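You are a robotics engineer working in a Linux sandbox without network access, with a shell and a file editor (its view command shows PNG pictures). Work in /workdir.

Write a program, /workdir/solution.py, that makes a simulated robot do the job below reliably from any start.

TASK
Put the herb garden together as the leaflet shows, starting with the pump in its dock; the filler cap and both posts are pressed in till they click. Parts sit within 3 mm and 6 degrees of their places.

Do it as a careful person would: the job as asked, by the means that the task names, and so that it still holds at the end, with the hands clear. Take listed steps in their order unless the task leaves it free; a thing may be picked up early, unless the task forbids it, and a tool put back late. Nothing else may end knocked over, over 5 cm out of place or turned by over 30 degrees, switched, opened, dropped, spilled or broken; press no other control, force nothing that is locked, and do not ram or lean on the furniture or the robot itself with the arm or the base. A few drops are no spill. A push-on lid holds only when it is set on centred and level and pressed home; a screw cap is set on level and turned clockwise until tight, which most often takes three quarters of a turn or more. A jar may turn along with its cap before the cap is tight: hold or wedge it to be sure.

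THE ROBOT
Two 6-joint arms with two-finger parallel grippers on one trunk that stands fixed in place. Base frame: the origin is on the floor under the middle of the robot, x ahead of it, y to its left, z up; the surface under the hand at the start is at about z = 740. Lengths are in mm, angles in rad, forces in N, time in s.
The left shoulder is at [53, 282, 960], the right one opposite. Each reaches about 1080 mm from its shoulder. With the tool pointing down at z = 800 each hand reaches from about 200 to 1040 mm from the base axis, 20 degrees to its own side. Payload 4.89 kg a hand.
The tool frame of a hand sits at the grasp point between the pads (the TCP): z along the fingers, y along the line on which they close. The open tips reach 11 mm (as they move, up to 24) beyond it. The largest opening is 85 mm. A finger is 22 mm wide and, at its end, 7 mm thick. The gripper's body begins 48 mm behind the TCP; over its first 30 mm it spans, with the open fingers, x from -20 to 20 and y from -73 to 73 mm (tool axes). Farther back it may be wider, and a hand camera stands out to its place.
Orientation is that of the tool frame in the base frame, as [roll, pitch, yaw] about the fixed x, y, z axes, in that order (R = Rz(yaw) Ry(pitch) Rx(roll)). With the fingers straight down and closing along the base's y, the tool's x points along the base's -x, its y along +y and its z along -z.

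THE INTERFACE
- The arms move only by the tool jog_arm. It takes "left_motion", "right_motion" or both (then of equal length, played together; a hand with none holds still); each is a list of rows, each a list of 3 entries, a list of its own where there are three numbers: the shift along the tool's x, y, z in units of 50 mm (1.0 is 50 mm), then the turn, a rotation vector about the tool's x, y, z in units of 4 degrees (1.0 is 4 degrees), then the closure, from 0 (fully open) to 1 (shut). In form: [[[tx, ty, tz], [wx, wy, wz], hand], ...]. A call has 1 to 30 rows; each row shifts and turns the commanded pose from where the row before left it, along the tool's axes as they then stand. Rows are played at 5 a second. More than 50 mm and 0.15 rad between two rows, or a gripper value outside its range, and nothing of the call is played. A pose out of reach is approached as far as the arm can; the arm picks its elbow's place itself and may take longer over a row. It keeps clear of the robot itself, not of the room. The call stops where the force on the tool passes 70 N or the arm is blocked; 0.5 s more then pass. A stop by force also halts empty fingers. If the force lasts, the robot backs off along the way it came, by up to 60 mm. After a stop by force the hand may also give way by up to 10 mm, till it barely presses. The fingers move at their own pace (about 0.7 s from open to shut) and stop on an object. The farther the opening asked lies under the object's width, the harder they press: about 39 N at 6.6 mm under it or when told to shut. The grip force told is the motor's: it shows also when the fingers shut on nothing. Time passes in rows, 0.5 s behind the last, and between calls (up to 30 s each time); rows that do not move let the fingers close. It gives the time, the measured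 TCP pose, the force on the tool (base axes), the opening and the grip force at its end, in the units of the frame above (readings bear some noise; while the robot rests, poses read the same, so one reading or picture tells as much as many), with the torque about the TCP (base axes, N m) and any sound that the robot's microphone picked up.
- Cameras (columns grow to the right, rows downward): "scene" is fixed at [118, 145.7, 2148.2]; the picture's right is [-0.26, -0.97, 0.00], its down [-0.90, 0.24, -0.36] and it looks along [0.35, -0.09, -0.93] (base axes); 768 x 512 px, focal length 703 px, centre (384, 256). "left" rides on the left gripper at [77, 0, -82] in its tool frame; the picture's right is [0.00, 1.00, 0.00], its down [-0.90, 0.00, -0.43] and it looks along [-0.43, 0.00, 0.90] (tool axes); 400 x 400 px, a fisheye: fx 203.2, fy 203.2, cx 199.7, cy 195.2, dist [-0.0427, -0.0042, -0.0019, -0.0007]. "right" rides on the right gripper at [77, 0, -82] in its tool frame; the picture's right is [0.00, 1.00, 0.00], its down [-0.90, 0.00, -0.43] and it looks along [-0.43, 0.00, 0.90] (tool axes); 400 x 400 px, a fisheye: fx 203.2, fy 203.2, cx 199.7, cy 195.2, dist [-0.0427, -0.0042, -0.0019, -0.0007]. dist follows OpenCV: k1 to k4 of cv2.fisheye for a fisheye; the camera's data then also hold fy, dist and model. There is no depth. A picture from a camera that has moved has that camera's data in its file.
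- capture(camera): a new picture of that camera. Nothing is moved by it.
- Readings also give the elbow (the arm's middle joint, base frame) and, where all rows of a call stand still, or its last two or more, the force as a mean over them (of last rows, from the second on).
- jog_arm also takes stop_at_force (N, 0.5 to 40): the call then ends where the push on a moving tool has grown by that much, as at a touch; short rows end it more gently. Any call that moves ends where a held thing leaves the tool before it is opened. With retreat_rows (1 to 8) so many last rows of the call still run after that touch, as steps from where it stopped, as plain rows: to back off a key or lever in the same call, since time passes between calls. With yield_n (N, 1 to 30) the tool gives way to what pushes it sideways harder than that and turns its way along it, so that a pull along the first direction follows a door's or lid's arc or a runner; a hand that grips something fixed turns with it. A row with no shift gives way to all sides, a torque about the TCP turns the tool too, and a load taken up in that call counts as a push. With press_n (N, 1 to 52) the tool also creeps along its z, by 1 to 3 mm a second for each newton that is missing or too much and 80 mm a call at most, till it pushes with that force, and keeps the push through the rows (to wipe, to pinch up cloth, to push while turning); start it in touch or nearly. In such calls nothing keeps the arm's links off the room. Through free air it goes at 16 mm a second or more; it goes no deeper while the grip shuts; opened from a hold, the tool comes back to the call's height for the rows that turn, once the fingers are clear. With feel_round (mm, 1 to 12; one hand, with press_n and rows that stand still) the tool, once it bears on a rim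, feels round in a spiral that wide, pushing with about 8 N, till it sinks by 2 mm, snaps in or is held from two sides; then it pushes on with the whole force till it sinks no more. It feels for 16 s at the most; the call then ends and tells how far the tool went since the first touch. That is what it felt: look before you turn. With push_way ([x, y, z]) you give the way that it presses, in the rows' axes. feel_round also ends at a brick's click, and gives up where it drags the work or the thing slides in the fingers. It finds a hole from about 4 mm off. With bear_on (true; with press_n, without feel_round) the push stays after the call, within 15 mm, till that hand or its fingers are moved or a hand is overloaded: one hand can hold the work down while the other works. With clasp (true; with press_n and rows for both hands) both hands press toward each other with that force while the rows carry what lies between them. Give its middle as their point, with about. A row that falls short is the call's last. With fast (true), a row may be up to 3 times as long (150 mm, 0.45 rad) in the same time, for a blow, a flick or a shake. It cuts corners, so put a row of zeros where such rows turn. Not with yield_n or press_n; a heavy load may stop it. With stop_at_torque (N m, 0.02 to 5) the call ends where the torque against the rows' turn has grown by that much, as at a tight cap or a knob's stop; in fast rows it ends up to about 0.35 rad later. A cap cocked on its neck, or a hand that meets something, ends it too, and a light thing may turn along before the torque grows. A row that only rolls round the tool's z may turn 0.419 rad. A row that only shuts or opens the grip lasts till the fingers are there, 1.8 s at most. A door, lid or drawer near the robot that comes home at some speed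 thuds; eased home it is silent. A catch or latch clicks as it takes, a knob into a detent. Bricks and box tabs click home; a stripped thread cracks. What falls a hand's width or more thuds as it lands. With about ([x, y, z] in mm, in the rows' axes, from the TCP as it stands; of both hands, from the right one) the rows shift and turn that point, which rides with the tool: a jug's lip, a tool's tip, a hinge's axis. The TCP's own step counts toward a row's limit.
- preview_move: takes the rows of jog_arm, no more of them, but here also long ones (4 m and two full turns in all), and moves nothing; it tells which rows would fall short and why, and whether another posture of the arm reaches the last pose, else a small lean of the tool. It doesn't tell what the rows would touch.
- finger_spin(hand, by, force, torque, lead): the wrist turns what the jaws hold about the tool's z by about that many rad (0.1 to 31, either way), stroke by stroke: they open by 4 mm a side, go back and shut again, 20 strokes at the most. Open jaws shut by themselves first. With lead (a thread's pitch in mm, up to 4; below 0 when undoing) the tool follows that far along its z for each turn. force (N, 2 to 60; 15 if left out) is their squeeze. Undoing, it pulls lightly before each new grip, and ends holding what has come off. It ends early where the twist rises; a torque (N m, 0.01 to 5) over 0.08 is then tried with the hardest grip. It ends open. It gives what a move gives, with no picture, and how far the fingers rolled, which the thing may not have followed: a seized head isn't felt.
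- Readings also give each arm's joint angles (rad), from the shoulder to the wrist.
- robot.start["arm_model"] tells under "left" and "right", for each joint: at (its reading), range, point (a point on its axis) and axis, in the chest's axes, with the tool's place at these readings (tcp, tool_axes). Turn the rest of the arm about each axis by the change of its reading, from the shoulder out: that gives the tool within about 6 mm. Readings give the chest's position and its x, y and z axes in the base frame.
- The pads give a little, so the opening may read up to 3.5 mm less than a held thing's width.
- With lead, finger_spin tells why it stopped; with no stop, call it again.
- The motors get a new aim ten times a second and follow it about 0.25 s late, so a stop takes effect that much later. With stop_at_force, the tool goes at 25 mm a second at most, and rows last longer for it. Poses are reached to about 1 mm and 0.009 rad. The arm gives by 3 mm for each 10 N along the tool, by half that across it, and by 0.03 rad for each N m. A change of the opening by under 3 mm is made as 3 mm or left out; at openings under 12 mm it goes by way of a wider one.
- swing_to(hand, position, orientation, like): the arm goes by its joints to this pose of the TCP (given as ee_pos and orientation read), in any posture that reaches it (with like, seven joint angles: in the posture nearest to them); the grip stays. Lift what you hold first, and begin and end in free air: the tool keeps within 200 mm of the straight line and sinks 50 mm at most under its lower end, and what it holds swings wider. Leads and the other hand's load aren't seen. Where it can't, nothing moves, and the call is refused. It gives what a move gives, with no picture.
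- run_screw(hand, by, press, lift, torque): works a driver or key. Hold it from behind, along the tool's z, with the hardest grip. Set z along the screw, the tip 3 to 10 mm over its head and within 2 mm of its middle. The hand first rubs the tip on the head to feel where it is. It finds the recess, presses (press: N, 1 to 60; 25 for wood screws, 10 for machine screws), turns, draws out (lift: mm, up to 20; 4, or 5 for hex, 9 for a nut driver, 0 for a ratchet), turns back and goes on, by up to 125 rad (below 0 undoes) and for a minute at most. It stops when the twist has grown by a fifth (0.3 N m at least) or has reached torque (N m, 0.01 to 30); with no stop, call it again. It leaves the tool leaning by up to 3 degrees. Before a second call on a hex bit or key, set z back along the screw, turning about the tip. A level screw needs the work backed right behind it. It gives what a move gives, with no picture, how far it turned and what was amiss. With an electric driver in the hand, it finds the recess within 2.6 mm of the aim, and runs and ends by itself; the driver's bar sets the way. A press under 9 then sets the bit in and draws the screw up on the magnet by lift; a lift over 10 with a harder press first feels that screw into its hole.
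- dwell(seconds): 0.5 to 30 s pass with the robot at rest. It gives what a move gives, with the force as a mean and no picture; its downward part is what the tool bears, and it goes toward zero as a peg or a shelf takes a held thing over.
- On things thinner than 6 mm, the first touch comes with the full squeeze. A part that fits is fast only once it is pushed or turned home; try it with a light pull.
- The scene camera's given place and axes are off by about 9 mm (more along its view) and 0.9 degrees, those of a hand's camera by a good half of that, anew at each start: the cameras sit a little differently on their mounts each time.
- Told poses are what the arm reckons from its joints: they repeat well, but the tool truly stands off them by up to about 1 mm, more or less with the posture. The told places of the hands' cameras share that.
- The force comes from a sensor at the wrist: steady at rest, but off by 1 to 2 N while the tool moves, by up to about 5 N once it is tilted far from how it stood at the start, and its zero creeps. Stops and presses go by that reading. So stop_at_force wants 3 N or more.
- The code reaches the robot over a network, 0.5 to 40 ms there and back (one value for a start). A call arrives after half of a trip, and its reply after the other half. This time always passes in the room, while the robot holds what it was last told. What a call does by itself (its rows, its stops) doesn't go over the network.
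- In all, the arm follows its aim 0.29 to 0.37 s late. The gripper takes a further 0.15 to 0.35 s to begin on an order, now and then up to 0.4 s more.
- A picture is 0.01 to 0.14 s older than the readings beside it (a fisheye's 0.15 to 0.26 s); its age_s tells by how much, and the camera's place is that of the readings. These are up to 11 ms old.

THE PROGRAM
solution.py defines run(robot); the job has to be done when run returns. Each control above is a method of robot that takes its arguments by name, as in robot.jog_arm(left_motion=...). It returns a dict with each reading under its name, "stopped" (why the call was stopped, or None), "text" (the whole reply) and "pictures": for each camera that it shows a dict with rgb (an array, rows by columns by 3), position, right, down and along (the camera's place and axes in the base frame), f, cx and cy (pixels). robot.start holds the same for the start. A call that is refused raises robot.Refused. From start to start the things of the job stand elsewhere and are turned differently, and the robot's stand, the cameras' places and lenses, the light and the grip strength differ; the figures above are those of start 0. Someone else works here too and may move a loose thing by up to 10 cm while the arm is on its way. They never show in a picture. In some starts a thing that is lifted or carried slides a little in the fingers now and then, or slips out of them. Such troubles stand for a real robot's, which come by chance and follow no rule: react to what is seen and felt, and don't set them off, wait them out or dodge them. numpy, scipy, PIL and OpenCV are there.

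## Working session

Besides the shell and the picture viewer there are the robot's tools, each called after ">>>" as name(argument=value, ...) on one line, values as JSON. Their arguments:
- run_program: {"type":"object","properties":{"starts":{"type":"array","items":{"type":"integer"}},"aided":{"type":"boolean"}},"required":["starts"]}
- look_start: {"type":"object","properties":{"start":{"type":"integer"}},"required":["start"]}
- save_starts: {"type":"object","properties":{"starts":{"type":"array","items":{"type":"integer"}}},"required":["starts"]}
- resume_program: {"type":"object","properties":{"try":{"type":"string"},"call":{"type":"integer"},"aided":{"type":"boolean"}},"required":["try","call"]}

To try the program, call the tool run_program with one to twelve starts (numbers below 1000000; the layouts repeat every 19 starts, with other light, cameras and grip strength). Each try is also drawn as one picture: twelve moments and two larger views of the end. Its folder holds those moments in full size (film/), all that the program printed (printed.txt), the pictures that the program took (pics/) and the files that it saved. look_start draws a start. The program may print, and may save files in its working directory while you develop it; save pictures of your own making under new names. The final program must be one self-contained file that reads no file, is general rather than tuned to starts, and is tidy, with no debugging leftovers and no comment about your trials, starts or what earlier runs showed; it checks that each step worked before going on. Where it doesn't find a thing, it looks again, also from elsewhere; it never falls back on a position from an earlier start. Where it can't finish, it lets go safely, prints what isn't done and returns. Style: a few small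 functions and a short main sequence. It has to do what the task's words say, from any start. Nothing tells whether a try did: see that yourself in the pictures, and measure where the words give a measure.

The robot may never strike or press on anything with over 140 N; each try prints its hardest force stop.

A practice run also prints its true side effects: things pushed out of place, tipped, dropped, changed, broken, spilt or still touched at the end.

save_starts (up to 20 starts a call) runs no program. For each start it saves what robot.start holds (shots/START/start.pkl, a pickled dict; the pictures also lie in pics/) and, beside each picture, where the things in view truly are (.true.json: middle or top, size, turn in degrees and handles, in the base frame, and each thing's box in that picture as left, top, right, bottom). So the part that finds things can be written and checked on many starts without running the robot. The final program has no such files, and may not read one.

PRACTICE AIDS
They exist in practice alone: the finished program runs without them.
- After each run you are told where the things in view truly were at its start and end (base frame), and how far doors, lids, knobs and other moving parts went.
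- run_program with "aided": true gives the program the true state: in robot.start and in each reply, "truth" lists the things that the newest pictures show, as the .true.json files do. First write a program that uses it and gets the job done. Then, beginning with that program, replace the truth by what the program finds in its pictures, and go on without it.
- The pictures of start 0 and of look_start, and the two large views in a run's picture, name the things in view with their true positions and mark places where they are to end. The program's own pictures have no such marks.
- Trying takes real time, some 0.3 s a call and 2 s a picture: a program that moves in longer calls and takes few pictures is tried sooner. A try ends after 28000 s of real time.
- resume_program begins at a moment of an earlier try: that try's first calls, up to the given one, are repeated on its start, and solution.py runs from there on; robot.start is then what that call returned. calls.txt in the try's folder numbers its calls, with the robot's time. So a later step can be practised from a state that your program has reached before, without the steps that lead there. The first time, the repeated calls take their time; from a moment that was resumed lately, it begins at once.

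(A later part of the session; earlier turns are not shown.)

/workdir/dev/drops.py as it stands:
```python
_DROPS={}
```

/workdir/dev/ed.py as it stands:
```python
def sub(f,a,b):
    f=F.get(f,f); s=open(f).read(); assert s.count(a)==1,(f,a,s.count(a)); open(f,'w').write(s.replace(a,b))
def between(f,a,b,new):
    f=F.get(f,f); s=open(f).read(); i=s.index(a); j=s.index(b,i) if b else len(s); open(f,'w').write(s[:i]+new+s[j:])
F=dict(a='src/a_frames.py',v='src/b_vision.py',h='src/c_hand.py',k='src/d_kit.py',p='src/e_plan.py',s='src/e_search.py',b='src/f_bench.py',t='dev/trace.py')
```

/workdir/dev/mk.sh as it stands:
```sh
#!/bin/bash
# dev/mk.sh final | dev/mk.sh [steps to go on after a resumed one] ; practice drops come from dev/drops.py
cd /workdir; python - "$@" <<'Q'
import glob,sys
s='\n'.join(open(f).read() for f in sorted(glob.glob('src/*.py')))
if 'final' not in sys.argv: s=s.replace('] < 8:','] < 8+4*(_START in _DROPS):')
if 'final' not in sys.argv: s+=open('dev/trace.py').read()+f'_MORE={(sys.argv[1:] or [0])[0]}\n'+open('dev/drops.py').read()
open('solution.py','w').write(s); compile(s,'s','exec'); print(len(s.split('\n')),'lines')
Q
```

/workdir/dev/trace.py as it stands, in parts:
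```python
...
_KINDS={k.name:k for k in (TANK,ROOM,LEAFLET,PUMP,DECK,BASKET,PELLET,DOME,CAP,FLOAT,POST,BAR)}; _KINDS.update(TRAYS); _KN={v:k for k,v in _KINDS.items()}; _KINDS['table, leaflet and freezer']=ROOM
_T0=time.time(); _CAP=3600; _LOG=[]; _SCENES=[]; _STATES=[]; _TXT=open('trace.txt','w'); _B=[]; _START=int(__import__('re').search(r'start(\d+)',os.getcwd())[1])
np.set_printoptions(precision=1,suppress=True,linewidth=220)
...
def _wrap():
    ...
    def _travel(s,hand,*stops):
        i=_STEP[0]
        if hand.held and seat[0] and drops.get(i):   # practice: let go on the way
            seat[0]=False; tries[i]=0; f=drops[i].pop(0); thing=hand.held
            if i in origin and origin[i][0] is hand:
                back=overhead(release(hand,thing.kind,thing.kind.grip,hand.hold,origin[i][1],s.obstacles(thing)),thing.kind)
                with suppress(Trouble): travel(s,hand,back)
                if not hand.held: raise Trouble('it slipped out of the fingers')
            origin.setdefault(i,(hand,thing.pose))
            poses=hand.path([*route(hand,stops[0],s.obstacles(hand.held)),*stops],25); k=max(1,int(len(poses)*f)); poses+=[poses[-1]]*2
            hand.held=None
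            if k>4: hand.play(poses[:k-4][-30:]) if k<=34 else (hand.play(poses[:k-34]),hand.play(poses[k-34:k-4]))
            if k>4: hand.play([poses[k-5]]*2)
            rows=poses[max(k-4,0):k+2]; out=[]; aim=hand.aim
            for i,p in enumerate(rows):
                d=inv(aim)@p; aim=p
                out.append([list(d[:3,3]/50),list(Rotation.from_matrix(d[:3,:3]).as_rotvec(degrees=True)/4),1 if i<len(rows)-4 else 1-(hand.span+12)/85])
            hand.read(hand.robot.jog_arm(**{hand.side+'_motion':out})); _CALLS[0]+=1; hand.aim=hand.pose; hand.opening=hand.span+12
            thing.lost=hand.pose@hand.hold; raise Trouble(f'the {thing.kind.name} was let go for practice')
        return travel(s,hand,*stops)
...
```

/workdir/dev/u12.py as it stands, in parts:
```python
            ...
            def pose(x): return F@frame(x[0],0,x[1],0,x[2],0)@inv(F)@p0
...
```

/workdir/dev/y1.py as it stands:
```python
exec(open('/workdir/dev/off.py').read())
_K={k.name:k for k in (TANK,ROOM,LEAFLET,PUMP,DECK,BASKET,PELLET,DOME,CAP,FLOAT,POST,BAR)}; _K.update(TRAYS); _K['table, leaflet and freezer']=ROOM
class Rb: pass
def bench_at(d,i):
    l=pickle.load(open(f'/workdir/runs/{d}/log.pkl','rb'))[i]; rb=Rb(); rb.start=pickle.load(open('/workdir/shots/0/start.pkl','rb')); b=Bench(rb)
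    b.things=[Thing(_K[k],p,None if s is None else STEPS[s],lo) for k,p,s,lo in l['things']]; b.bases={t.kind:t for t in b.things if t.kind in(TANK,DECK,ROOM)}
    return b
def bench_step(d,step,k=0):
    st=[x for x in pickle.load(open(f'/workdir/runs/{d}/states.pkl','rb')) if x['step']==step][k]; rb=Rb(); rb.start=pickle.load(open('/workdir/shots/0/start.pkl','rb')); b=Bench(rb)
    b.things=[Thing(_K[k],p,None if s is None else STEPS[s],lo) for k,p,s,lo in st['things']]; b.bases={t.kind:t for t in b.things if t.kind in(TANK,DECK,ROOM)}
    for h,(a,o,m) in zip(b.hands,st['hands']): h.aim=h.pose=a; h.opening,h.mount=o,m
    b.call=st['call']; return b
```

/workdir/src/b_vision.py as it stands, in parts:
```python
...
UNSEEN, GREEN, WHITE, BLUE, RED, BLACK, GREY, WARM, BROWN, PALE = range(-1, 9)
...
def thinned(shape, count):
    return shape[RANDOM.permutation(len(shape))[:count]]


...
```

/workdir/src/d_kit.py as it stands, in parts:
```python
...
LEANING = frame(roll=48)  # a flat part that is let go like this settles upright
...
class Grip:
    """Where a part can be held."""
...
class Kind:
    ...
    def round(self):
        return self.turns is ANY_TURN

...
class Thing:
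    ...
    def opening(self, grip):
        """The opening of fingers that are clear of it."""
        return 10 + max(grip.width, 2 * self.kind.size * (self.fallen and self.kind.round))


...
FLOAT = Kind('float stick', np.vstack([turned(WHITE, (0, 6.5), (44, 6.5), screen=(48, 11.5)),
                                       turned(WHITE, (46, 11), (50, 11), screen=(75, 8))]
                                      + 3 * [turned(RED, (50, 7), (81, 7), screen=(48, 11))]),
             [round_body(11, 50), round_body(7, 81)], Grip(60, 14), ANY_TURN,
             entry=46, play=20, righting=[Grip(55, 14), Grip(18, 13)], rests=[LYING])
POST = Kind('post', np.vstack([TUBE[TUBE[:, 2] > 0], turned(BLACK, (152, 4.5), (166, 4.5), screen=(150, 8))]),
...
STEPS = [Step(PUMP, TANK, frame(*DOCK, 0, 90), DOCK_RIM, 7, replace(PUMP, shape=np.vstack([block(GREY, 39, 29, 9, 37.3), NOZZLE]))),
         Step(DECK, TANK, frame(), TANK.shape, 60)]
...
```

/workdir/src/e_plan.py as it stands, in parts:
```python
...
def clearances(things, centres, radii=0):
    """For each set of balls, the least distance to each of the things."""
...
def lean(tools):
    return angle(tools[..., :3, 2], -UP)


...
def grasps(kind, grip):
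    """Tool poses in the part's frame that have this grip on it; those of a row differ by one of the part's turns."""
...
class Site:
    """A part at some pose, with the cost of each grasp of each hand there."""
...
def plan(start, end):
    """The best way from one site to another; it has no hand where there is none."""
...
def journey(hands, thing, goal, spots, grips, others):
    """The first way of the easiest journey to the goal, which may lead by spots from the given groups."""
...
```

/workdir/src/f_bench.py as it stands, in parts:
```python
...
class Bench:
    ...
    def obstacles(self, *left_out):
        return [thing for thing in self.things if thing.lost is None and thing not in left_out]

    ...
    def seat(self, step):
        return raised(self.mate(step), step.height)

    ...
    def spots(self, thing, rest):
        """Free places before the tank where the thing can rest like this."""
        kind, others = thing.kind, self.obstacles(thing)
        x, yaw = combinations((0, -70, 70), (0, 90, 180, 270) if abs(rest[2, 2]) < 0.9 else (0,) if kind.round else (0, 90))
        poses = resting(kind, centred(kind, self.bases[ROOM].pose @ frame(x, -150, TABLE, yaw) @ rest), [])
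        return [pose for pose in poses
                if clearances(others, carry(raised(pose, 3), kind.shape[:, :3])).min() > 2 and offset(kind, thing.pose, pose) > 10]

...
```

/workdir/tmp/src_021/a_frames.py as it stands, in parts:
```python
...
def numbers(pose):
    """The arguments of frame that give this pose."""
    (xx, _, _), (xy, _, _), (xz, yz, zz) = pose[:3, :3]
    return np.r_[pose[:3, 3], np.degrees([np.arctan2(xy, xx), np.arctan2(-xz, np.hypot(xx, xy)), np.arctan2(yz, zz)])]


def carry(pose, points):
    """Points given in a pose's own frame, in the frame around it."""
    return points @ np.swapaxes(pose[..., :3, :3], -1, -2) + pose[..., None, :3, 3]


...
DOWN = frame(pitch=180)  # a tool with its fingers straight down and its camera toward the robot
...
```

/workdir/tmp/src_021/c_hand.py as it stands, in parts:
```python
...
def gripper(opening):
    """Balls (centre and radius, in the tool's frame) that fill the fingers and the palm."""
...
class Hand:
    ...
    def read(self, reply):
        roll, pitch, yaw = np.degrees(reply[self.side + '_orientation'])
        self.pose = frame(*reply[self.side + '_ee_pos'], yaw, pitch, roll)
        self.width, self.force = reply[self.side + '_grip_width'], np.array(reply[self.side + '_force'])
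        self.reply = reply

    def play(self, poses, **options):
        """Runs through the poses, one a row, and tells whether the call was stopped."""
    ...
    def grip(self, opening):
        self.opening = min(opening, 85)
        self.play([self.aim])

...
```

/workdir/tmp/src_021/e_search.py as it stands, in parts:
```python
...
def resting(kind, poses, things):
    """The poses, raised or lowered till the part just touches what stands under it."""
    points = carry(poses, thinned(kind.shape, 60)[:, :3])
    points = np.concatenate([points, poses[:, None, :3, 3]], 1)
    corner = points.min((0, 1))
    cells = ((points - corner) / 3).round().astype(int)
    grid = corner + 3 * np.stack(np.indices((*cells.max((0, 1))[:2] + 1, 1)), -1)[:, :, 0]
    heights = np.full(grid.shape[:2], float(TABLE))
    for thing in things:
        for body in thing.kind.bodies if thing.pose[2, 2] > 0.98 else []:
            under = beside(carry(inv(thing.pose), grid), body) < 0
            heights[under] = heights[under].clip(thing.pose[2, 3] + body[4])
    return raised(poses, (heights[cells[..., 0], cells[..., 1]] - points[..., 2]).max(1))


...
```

```bash
cd /workdir; grep -v "pic \|look_at\|park" runs/022_start310/trace.txt | cut -c1-230 | head -50; sed -n '/STEP 15/,/STEP 16/p' runs/020_start66/trace.txt | grep -v "pic \|look_at\|park" | cut -c1-200 | head -50
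```

```text
RESUMED 18 2399.7 2399.8
LEADS 0 [array([837.6, 367.8]), array([903.7, 434.8]), array([995.5, 442.3])]
HUNT 0.71 [855.7 400.2 763. ] tilt 90
HUNT 0.72 [856.3 399.9 764.1] tilt 90
FIND light bar [856.3 399.9 764.1] tilt 90 m0.72 true-est [-0.3  1.1 -0.1] tilt 90 yaw -0.6
STEP 18 light bar at call 729
LOCATE light bar part [853.7 391.4 763.5  -1.4] moved [-2.3 -0.5 -0.6 -0.  -1.2 -0. ] m1.00 true-est [2.1 1.6 0.5] tilt 90 yaw -0.6
  #734 t2497 l take/travel/move n10 [818.8 399.6 822.4  -1.4  -1.2   0.1] lag[ 0.5 -0.7 -0.3] w26.4 F[ 0.4  0.4 -0.1]   
  #735 t2500 l approach/take/creep n10 [818.6 399.5 791.9  -1.4  -1.2   0.1] lag[ 0.3 -0.8 -0.1] w26.4 F[ 0.1  0.3 -0.4]   
  #736 t2501 l approach/take/grip n1 [818.6 399.5 792.   -1.3  -1.2   0.1] lag[ 0.2 -0.6  0. ] w16.1 F[0.7 0.1 1.1]   
  #737 t2502 l approach/take/move n6 [818.2 399.2 880.4  -1.4  -1.3   0.1] lag[-0.3 -0.7  0.4] w0.0 F[ 0.9 -0.1 -0.2] HELD [853.4 390.4 852. ] true-est [ -3.6   3.6 -88. ] tilt 90 yaw -2.6 STOP stopped in row 5 (left hand): the he
TROUBLE take the light bar slipped out of the fingers
Looking again, as the light bar slipped out of the fingers.
  #738 t2504 l run/let_go/grip n1 [818.3 399.3 880.   -1.4  -1.2   0.1] lag[ 0.1  0.1 -0.4] w10.0 F[ 0.5 -0.1 -0.7]   
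  #739 t2505 l run/let_go/move n4 [818.5 399.3 940.6  -1.4  -1.2   0.1] lag[0.3 0.1 0.3] w10.0 F[ 1.1  0.1 -0.5]   
INSPECT [893.6 -13.9 740.  -89.6] lost ['light bar']
LEADS 1 [array([765.8, 392.9]), array([954.6, 381.2])]
HUNT 0.67 [850.6 401.4 763.4] tilt 90
HUNT 0.70 [851.  401.2 763.2] tilt 90
FIND light bar [851.  401.2 763.2] tilt 90 m0.70 true-est [-1.   0.8  0.8] tilt 90 yaw 0.2
STEP 18 light bar at call 761
LOCATE light bar part [847.6 392.7 762.7  -4.2] moved [-2.8 -0.6 -0.4 -0.  -1.5 -0.1] m1.00 true-est [1.8 1.3 1.3] tilt 90 yaw 0.2
  #767 t2632 l take/travel/move n10 [812.1 403.6 822.3  -4.1  -1.5   0. ] lag[-0.5  0.3 -0.3] w26.4 F[ 1.3 -0.1 -0.4]   
  #768 t2634 l approach/take/creep n10 [812.2 403.8 791.3  -4.1  -1.5   0. ] lag[-0.4  0.5  0.3] w26.4 F[0.4 0.2 0.3]   
  #769 t2636 l approach/take/grip n1 [812.2 403.8 791.3  -4.1  -1.6   0. ] lag[-0.3  0.3  0.2] w16.1 F[ 0.6 -0.1  0. ]   
  #770 t2638 l approach/take/move n6 [812.2 404.3 879.9  -4.1  -1.4   0. ] lag[-0.2  0.7 -0.1] w16.1 F[ 0.4 -0.6 -1.8] HELD [847.6 393.8 851.2] true-est [1.8 0.3 1.8] tilt 90 yaw 0.1  
TAKE light bar w16 left pitch 90 plan 84
  #771 t2644 l put/travel/move n30 [731.3  22.2 834.7 -90.   -0.3  42.1] lag[0.7 0.  0.6] w16.1 F[ 2.2 -0.8 -2.2] HELD [745.2 -13.3 807.6] true-est [-0.1 -1.8  1.1] tilt 48 yaw 0.9  
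  #772 t2645 l put/travel/move n3 [731.4  22.2 811.6 -90.   -0.3  42. ] lag[0.8 0.  0.5] w16.1 F[ 2.3 -1.  -2.2] HELD [745.3 -13.3 784.4] true-est [-0.2 -1.8  0.2] tilt 48 yaw 0.9  
  #773 t2647 l put/lower/move n4 [731.4  22.1 804.4 -90.   -0.3  42. ] lag[ 0.8 -0.1  0.3] w16.1 F[ 2.2 -0.8 -2.4] HELD [745.3 -13.4 777.2] true-est [-0.2 -1.7  0.4] tilt 48 yaw 0.9  
  #774 t2652 l put/lower/creep n22 [729.5  22.  780.4 -90.1  -0.9  42.5] lag[-0.3 -0.3  5.3] w16.1 F[ 2.5 -1.1 -0.1] HELD [743.5 -13.8 753.7] true-est [-0.4 -1.3  0.9] tilt 48 yaw 1.0 STOP touch 
LOWER light bar foot-goal [-0.9 -0.5 -1.1]
  #775 t2653 l approach/put/grip n1 [729.5  22.  780.3 -90.1  -0.9  42.5] lag[-0.   0.  -0.1] w26.4 F[ 2.3 -1.3 -0.7]   
  #776 t2654 l approach/put/move n4 [691.4  21.7 822.3 -90.1  -0.9  42.5] lag[ 0.6  0.2 -0.3] w26.4 F[ 2.5 -0.9 -1.5]   
LEADS 2 [array([742.5, -12.7]), array([844. , 385.8])]
HUNT 1.03 [748.1 -16.1 747.5] tilt 0
HUNT 1.06 [748.3 -15.6 747.1] tilt 0
FIND light bar [748.3 -15.6 747.1] tilt 0 m1.06 true-est [-0.3  0.6  0.9] tilt 0 yaw -0.5
LOCATE light bar mate [915.8 -11.3 800.  -89.3] moved [0.  1.  0.  0.1 0.  0. ] m1.00 
LOCATE light bar part [748.1 -16.2 739.3 -88.4] moved [-0.2 -0.7  0.2  0.   0.9  0.2] m0.97 true-est [-0.1  1.4  0.7] tilt 0 yaw -0.6
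  #797 t2767 r take/travel/move n12 [747.5 -26.1 788.1 -87.8  61.    0.5] lag[-0.7  0.4 -0.1] w50.4 F[ 2.8 -1.1  1.5]   
  #798 t2770 r bring/take/creep n9 [747.7 -26.1 763.6 -87.8  61.    0.5] lag[-0.6  0.4 -0.3] w50.4 F[ 3.  -0.5  1.4]   
  #799 t2772 r bring/take/grip n1 [747.7 -26.1 763.8 -87.8  61.    0.5] lag[-0.4  0.3  0. ] w40.0 F[ 2.6 -0.7  1.8]   
  #800 t2774 r bring/take/move n7 [747.7 -25.8 879.9 -87.8  61.    0.5] lag[-0.3  0.5 -0.1] w40.0 F[ 2.9 -1.2 -0.4] HELD [747.5 -16.  855.4] true-est [-0.5  1.1  0.6] tilt 0 yaw 0.2  
TAKE light bar w40 right pitch 60 plan 56
  #801 t2778 r put/travel/move n18 [ 916.2  -20.5 1017.8  -89.7   60.1   -0.4] lag[0.3 0.2 0.2] w40.0 F[ 3.1 -1.1 -0.3] HELD [916.  -11.  993.2] true-est [-0.   1.   0.8] tilt 1 yaw -0.6  
  #802 t2779 r put/lower/move n4 [ 916.1  -20.6 1011.   -89.7   60.1   -0.4] lag[0.2 0.1 0.4] w40.0 F[ 3.  -1.1 -0.1] HELD [915.9 -11.1 986.4] true-est [0.1 1.1 0.6] tilt 1 yaw -0.6  
  #803 t2784 r put/lower/creep n22 [916.2 -21.4 987.2 -89.1  60.6   0.3] lag[ 0.3 -0.7  5.6] w40.0 F[ 2.6 -0.8  1.6] HELD [916.2 -11.7 962.6] true-est [-0.1  0.8  0.4] tilt 0 yaw 0.3 STOP touch 
LOWER light bar foot-goal [ 0.3 -0.4 -1.4]
  #804 t2785 r bring/put/grip n1 [916.2 -21.4 987.2 -89.1  60.6   0.3] lag[ 0.  0. -0.] w49.9 F[ 2.9 -1.1  1.3]   
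STEP 15 float stick at call 777
LOCATE float stick mate [759.3  36.9 800.  -90. ] moved [-0.2 -0.3  0.   0.   0.   0. ] m0.99 
LOCATE float stick part [745.3 400.4 744.    0. ] moved [0.5 0.4 0.  0.  0.  0. ] m0.91 true-est [-0.3  0.6 -0.5] tilt 0
  #784 t2469 l take/travel/move n8 [745.7 400.  861.   -0.1   0.1  -0. ] lag[ 0.4 -0.4  0.1] w24.0 F[-1.9 -1.1 -0.4]   
  #785 t2472 l bring/take/creep n11 [745.8 400.  828.2  -0.1   0.1  -0. ] lag[ 0.5 -0.4 -0.1] w24.0 F[-1.9 -1.8 -0.1]   
  #786 t2474 l bring/take/grip n1 [745.8 400.3 828.3  -0.1   0.1   0.1] lag[ 0.4 -0.   0. ] w13.6 F[-2.3 -0.6  0.1]   
  #787 t2476 l bring/take/move n6 [745.4 399.9 904.3  -0.1   0.1  -0. ] lag[-0.1 -0.4  0. ] w13.6 F[-2.6 -1.3 -1.5] HELD [744.9 399.9 820. ] true-est [-3.9  0.1  0.5] tilt 0  
TAKE float stick w14 left pitch 0 plan 13
  #788 t2479 l install/bring/put n14 [758.7  85.  926.9 -17.1   0.1  -0.1] lag[ 0.8 -0.2  0.1] w13.6 F[-2.5 -1.2 -1.1]   
TROUBLE install the float stick was let go for practice
Looking again, as the float stick was let go for practice.
  #790 t2483 l run/let_go/grip n1 [760.1  36.6 912.2 -20.    0.1  -0.2] lag[0.  0.  0.1] w35.5 F[-2.3 -1.4 -0.8]   
  #791 t2485 l run/let_go/move n4 [759.7  36.7 972.  -20.    0.1  -0.2] lag[-0.4  0.1 -0.1] w35.5 F[-2.2 -1.4 -0.9]   
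INSPECT [796.3 -63.  740.  -89.4] lost ['float stick']
LEADS 13 [array([809.7,  36.3]), array([862. ,  10.8]), array([837.4, 115.7])]
HUNT 0.49 [823.9 -32.5 891.5] tilt 163
HUNT 0.30 [808.4 -37.2 884.1] tilt 136
HUNT 0.44 [783.7  31.5 834.9] tilt 117
HUNT 0.58 [781.5  29.8 826. ] tilt 100
HUNT 0.57 [825.1  13.9 891.4] tilt 169
HUNT 0.31 [813.8  19.  878.9] tilt 136
HUNT 0.85 [785.1  32.3 822.2] tilt 83
HUNT 0.71 [781.   31.1 826. ] tilt 99
FIND float stick [781.   31.1 826. ] tilt 99 m0.71 true-est [ 4.   1.9 -2. ] tilt 85
STEP 15 float stick at call 848
  #851 t2729 r free/travel/move n25 [778.4  32.5 888.1 -45.1  15.1  -0.1] lag[ 0.5 -1.7  1. ] w0.0 F[2.2 0.5 0.7]   
  #852 t2735 r next_way/free/creep n29 [779.2  32.9 855.2 -45.1  15.1  -0.1] lag[ 1.3 -1.3  8.1] w0.0 F[2.3 1.  1.2]  STOP touch 
  #853 t2737 r approach/next_way/free n8 [752.3  18.9 852.  -45.1  15.1  -0.1] lag[-0.4  0.1 -3.2] w0.0 F[2.4 1.4 1.1]   
  #854 t2738 r next_way/free/move n4 [752.3  19.  901.6 -45.1  15.1  -0.1] lag[ 0.   0.1 -0.4] w0.0 F[ 2.2  1.1 -0.4]   
FREE True
TROUBLE install no hand could bring the float stick to its seat
Looking again, as no hand could bring the float stick to its seat.
  #855 t2740 r run/let_go/grip n1 [752.4  19.  901.6 -45.1  15.1  -0.1] lag[ 0.1  0.1 -0.3] w9.9 F[ 2.2  1.2 -0.4]   
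  #856 t2741 r run/let_go/move n4 [752.3  18.9 961.5 -45.1  15.1  -0.1] lag[-0.  -0.1 -0.3] w9.9 F[ 2.   0.5 -0.3]   
INSPECT [795.4 -63.1 740.  -89.2] lost ['float stick']
LEADS 14 [array([774.7,   8.7]), array([749.4,  49.1]), array([820.1,  41.6])]
HUNT 0.77 [781.9  32.1 827. ] tilt 93
HUNT 0.81 [783.2  30.8 822.5] tilt 86
FIND float stick [783.2  30.8 822.5] tilt 86 m0.81 true-est [0.8 1.2 0.5] tilt 85
STEP 15 float stick at call 877
  #880 t2831 l free/travel/move n26 [779.1  32.2 883.  -14.9  14.8   0.1] lag[0.1 0.3 0.2] w0.0 F[-2.2 -1.7 -0.3]   
  #881 t2836 l next_way/free/creep n29 [779.5  32.2 855.6 -14.9  14.8   0.1] lag[ 0.5  0.3 12.8] w0.0 F[-2.4 -1.7  0.3]  STOP touch 
  #882 t2840 l approach/next_way/free n15 [728.6  -1.2 847.3 -14.9  14.8   0.1] lag[-1.  -0.1 -8.3] w0.0 F[-1.7 -1.2 -0.4]   
  #883 t2842 l next_way/free/move n4 [728.7  -1.3 897.1 -14.9  14.8   0.1] lag[ 0.1 -0.1 -0.2] w0.0 F[-2.4 -1.6 -1.7]   
FREE True
TROUBLE install no hand could bring the float stick to its seat
Looking again, as no hand could bring the float stick to its seat.
  #884 t2843 l run/let_go/grip n1 [728.7  -1.3 897.1 -14.9  14.8   0.1] lag[ 0.1 -0.1 -0.1] w9.9 F[-2.1 -1.4 -1.7]   
  #885 t2845 l run/let_go/move n4 [728.9  -1.6 957.6 -14.9  14.8   0.1] lag[ 0.2 -0.3  0.4] w9.9 F[-2.  -1.4 -1.6]   
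INSPECT [795.6 -63.3 740.  -89.1] lost ['float stick']
```

```bash
cd /workdir; export OMP_NUM_THREADS=1
cat > /tmp/q.py <<'Q'
exec(open('/workdir/dev/y1.py').read())
for k in (1,2,3):
    b=bench_step('020_start66',15,k); t=[t for t in b.things if t.kind is FLOAT][0]; print(b.call,numbers(t.pose),t.pose[:3,2])
    o=b.obstacles(t); g=[FLOAT.grip,*FLOAT.righting]; S=Site(b.hands,t,g,o)
    print({(h.side,gr.tips):c.min().round() for (h,gr),c in S.costs.items()})
    gr=g[1]; tools=(t.pose@grasps(FLOAT,gr)); c=S.costs[b.right,gr]; c=np.where(lean(tools)<70,c,1e9)
    for idx in np.argsort(c.ravel())[:3]:
        tl=tools.reshape(-1,4,4)[idx]; balls=np.vstack([gripper(t.opening(gr)),(83,0,-95,30)])
        print(c.ravel()[idx].round(),numbers(tl@DOWN),[(x.kind.name,round(float(c),1)) for x,c in zip(o+[t],clearances(o+[t],carry(tl,balls[:,:3]),balls[:,3])) if c<5])
    E=Site(b.hands,Thing(FLOAT,b.seat(STEPS[15])),g,o); print(plan(S,E).cost,[len(b.spots(t,r)) for r in FLOAT.rests])
Q
python -W ignore /tmp/q.py
```

```text
848 [ 745.59   12.37  832.16  -95.35   74.43 -124.27] [ 0.87  0.46 -0.15]
{('left', 60): np.float64(1000.0), ('right', 60): np.float64(1000.0), ('left', 55): np.float64(1005.0), ('right', 55): np.float64(1005.0), ('left', 18): np.float64(1005.0), ('right', 18): np.float64(1005.0)}
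1369.0 [766.95  38.76 841.84  63.87 -27.19 -49.24] [('deck', -2.0), ('dome', -2.0)]
1372.0 [ 766.95   38.76  841.84 -116.13   27.19   49.24] [('deck', -2.0), ('dome', -2.0)]
1444.0 [768.02  40.59 842.78  55.81 -20.44 -45.97] [('deck', -1.7), ('dome', -2.8)]
1000 [0]
877 [749.62   8.33 819.71 -38.98  76.98 -72.31] [0.83 0.55 0.07]
{('left', 60): np.float64(1000.0), ('right', 60): np.float64(1000.0), ('left', 55): np.float64(1005.0), ('right', 55): np.float64(1005.0), ('left', 18): np.float64(1005.0), ('right', 18): np.float64(1005.0)}
1681.0 [767.36  31.27 836.12  79.74 -49.77 -55.93] [('deck', -4.1), ('pellet', 4.8), ('dome', -5.0)]
1685.0 [ 767.36   31.27  836.12 -100.26   49.77   55.93] [('deck', -4.1), ('pellet', 4.8), ('dome', -5.0)]
1713.0 [767.25  32.72 838.17  68.29 -43.56 -47.58] [('deck', -2.8), ('dome', -5.4)]
1000 [0]
905 [746.49   6.2  818.69 152.82 -78.85  63.7 ] [0.8  0.6  0.09]
{('left', 60): np.float64(1000.0), ('right', 60): np.float64(1000.0), ('left', 55): np.float64(1005.0), ('right', 55): np.float64(1005.0), ('left', 18): np.float64(1005.0), ('right', 18): np.float64(1005.0)}
1405.0 [762.87  30.76 838.06  70.25 -45.72 -45.56] [('deck', -2.4), ('dome', -1.5)]
1405.0 [763.59  32.32 839.61  61.16 -38.33 -39.45] [('deck', -2.4), ('dome', -2.3)]
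1409.0 [ 762.87   30.76  838.06 -109.75   45.72   45.56] [('deck', -2.4), ('dome', -1.5)]
1000 [12]
```

```bash
cd /workdir; export OMP_NUM_THREADS=1; python - <<'Q'
exec(open('dev/ed.py').read())
sub('s',"thinned(kind.shape, 60)[:, :3]","thinned(kind.shape, 60 + 20000 // len(poses))[:, :3]")
sub('k',"righting=[Grip(55, 14), Grip(18, 13)]","righting=[Grip(55, 14), Grip(62, 14), Grip(18, 13), Grip(0, 13)]")
Q
cat >> /tmp/q.py <<'Q'
    t0=time.time(); w=journey(b.hands,t,b.seat(STEPS[15]),[b.spots(t,r) for r in FLOAT.rests],g,o); print('J',w.cost,w.grip and w.grip.tips,time.time()-t0)
Q
python -W ignore /tmp/q.py | grep -v "^1[0-9][0-9][0-9].0"; grep -B4 -A14 Traceback runs/020_start63/trace.txt | cut -c1-200; cat dev/mkdrops.py; cat dev/dr.py
```

```text
848 [ 745.59   12.37  832.16  -95.35   74.43 -124.27] [ 0.87  0.46 -0.15]
{('left', 60): np.float64(1000.0), ('right', 60): np.float64(1000.0), ('left', 55): np.float64(1005.0), ('right', 55): np.float64(1005.0), ('left', 62): np.float64(1005.0), ('right', 62): np.float64(1005.0), ('left', 18): np.float64(1005.0), ('right', 18): np.float64(1005.0), ('left', 0): np.float64(15.0), ('right', 0): np.float64(19.0)}
1000 [12]
J 58.98709428731402 0 5.614257574081421
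877 [749.62   8.33 819.71 -38.98  76.98 -72.31] [0.83 0.55 0.07]
{('left', 60): np.float64(1000.0), ('right', 60): np.float64(1000.0), ('left', 55): np.float64(1005.0), ('right', 55): np.float64(1005.0), ('left', 62): np.float64(1005.0), ('right', 62): np.float64(1005.0), ('left', 18): np.float64(1005.0), ('right', 18): np.float64(1005.0), ('left', 0): np.float64(21.0), ('right', 0): np.float64(22.0)}
1000 [12]
J 63.8610264017817 0 5.140298128128052
905 [746.49   6.2  818.69 152.82 -78.85  63.7 ] [0.8  0.6  0.09]
{('left', 60): np.float64(1000.0), ('right', 60): np.float64(1000.0), ('left', 55): np.float64(1005.0), ('right', 55): np.float64(1005.0), ('left', 62): np.float64(1005.0), ('right', 62): np.float64(1005.0), ('left', 18): np.float64(1005.0), ('right', 18): np.float64(1005.0), ('left', 0): np.float64(20.0), ('right', 0): np.float64(21.0)}
1000 [12]
J 63.48037337438704 0 4.928622722625732
  #830 t2709 r bring/take/grip n1 [ 826.7 -445.3  779.1  -10.2  -30.1    0. ] lag[0.6 0.1 0.7] w40.8 F[-0.5 -1.4  2.1]   
  #831 t2711 r bring/take/move n7 [ 826.3 -445.2  879.5  -10.1  -30.1    0. ] lag[ 0.   0.2 -0.5] w40.8 F[-1.  -1.1 -0.9] HELD [ 830.8 -446.   844.4] true-est [ 0.2 -0.   0.1] tilt 0  
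TAKE dome w45 right pitch 30 plan 39
  #832 t2714 r install/bring/put n16 [ 850.  -323.9  924.5    8.7  -30.3   -0.3] lag[ -41.9 -215.    -0.9] w0.0 F[-0.8 -0.8 -1.3]  STOP stopped in row 8 (right hand): the held thing left the tool; the
Traceback (most recent call last):
  File "solution.py", line 1453, in run
    try: _run(robot)
         ~~~~^^^^^^^
  File "solution.py", line 1302, in run
    bench.install(step)
    ~~~~~~~~~~~~~^^^^^^
  File "solution.py", line 1397, in _inst
    _say(f'STEP {_STEP[0]} {step.kind.name} at call {_CALLS[0]}'); return inst(s,step)
                                                                          ~~~~^^^^^^^^
  File "solution.py", line 1355, in _g
    try: r=f(s,*a,**k)
           ~^^^^^^^^^^
  File "solution.py", line 1265, in install
    clicked = offset(kind, thing.pose, goal) > 4 and self.bring(thing, step)
import sys,random
# mkdrops.py STEPxN,STEPxN.. start... : random practice drops; the try ends after the last step named
D={}
for s in map(int,sys.argv[2:]):
    r=random.Random(s); D[s]={int(a.split('x')[0]):[round(r.uniform(.1,1.15) ,2) for _ in range(int(a.split('x')[1]))] for a in sys.argv[1].split(',')}
    D[s]={k:[min(x,1) for x in v] for k,v in D[s].items()}
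open('/workdir/dev/drops.py','w').write(f'_DROPS={D}\n'); print(D)
import sys,re,glob
# dr.py RUN : one line per troubled step with finds, takes and troubles
for d in [g for a in sys.argv[1:] for g in sorted(glob.glob(f'/workdir/runs/{a}' if 'start' in a else f'/workdir/runs/{a}_*'))]:
    print('==',d.split('/')[-1]); cur=None; items=[]; pic=0; nf=0
    def flush():
        if any(i.startswith('!') and i[1:5] not in ('OPEN','real') for i in items): print(f'{cur}:',' '.join(items)[:2500].replace('h h','hh').replace('h h','hh').replace('!DROP','\n   DROP'))
    for l in open(d+'/trace.txt'):
        m=re.search(r' pic (\d+)',l); pic=m[1] if m else pic
        if l.startswith('STEP'):
            s=' '.join(l.split()[1:3])
            if s!=cur: flush(); cur=s; items=[]
        elif l.startswith('TROUBLE'):
            t=re.sub(r'^TROUBLE \w+ (the )?','',l.strip()) if 'SKIP' not in l else 'SKIP'
            items.append('!DROP' if 'practice' in t else '!'+t[:60]+';')
        elif l.startswith('FIND'):
            m=re.match(r'FIND (.*?) \[(.*?)\] tilt (\d+) m([\d.]+) (true-est \[(.*?)\] tilt (\d+))?',l)
            e=f" e{sum(float(x)**2 for x in m[6].split())**.5:.0f}/{m[7]}°" if m[5] else ''
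            items.append(f"F{nf}({m[1][:4]} {','.join(str(round(float(x))) for x in m[2].split())} {m[3]}° m{m[4]}{e})"); nf+=1
        elif l.startswith('TAKE'): w=l.split(); items.append(f'{w[-5][0]}{w[-3]}{w[-6]}')
        elif l.startswith('HUNT'): items.append('h')
        elif l.startswith('FREE'): items.append(l.strip())
        elif l.startswith('INSTALL'): items.append('OK')
        elif l.startswith(('Traceback','OPEN','real')): items.append('!'+l.strip()[:40])
    flush()
```

```bash
cd /workdir; tail -qn1 runs/021_*/trace.txt runs/022_*/trace.txt runs/020_start6[3-7]/trace.txt; nproc; free -m | head -2; python - <<'Q'
exec(open('dev/ed.py').read())
sub('t',"""            hand.held=None
            if k>4: hand.play(poses[:k-4]""","""            if k>4: hand.play(poses[:k-4]""")
sub('t',"            rows=poses[max(k-4,0):k+2]; out=[]; aim=hand.aim\n","            rows=poses[max(k-4,0):k+2]; out=[]; aim=hand.aim; hand.held=None\n")
Q
```

```text
real 959.8755249977112 cpu 94.461983292
real 906.4409158229828 cpu 79.844749977
real 3610.962376356125 cpu 1406.398604006
real 979.9198606014252 cpu 113.155670033
real 985.5650572776794 cpu 120.154946104
real 1042.807829618454 cpu 129.914852716
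real 817.7899994850159 cpu 75.928432721
real 1030.6902136802673 cpu 138.258558949
real 357.7978949546814 cpu 171.378460021
real 1935.2215003967285 cpu 561.898644828
real 2136.2922644615173 cpu 690.788202022
real 2397.582750558853 cpu 759.519851208
real 3523.7480857372284 cpu 1505.235818957
real 2057.2540175914764 cpu 575.061020507
2
               total        used        free      shared  buff/cache   available
Mem:            3984         374        3442          13         406        3610
```

```bash
cd /workdir; sed -i 's/_CAP=3600/_CAP=5000/' dev/trace.py; python dev/mkdrops.py 2x1,5x1,8x1,10x1,13x1,14x1,15x2,16x1,17x1,18x1 401 405 407 409 412 414 416 417 >/dev/null; dev/mk.sh; cp -r src tmp/src_023
```

```text
1478 lines
```

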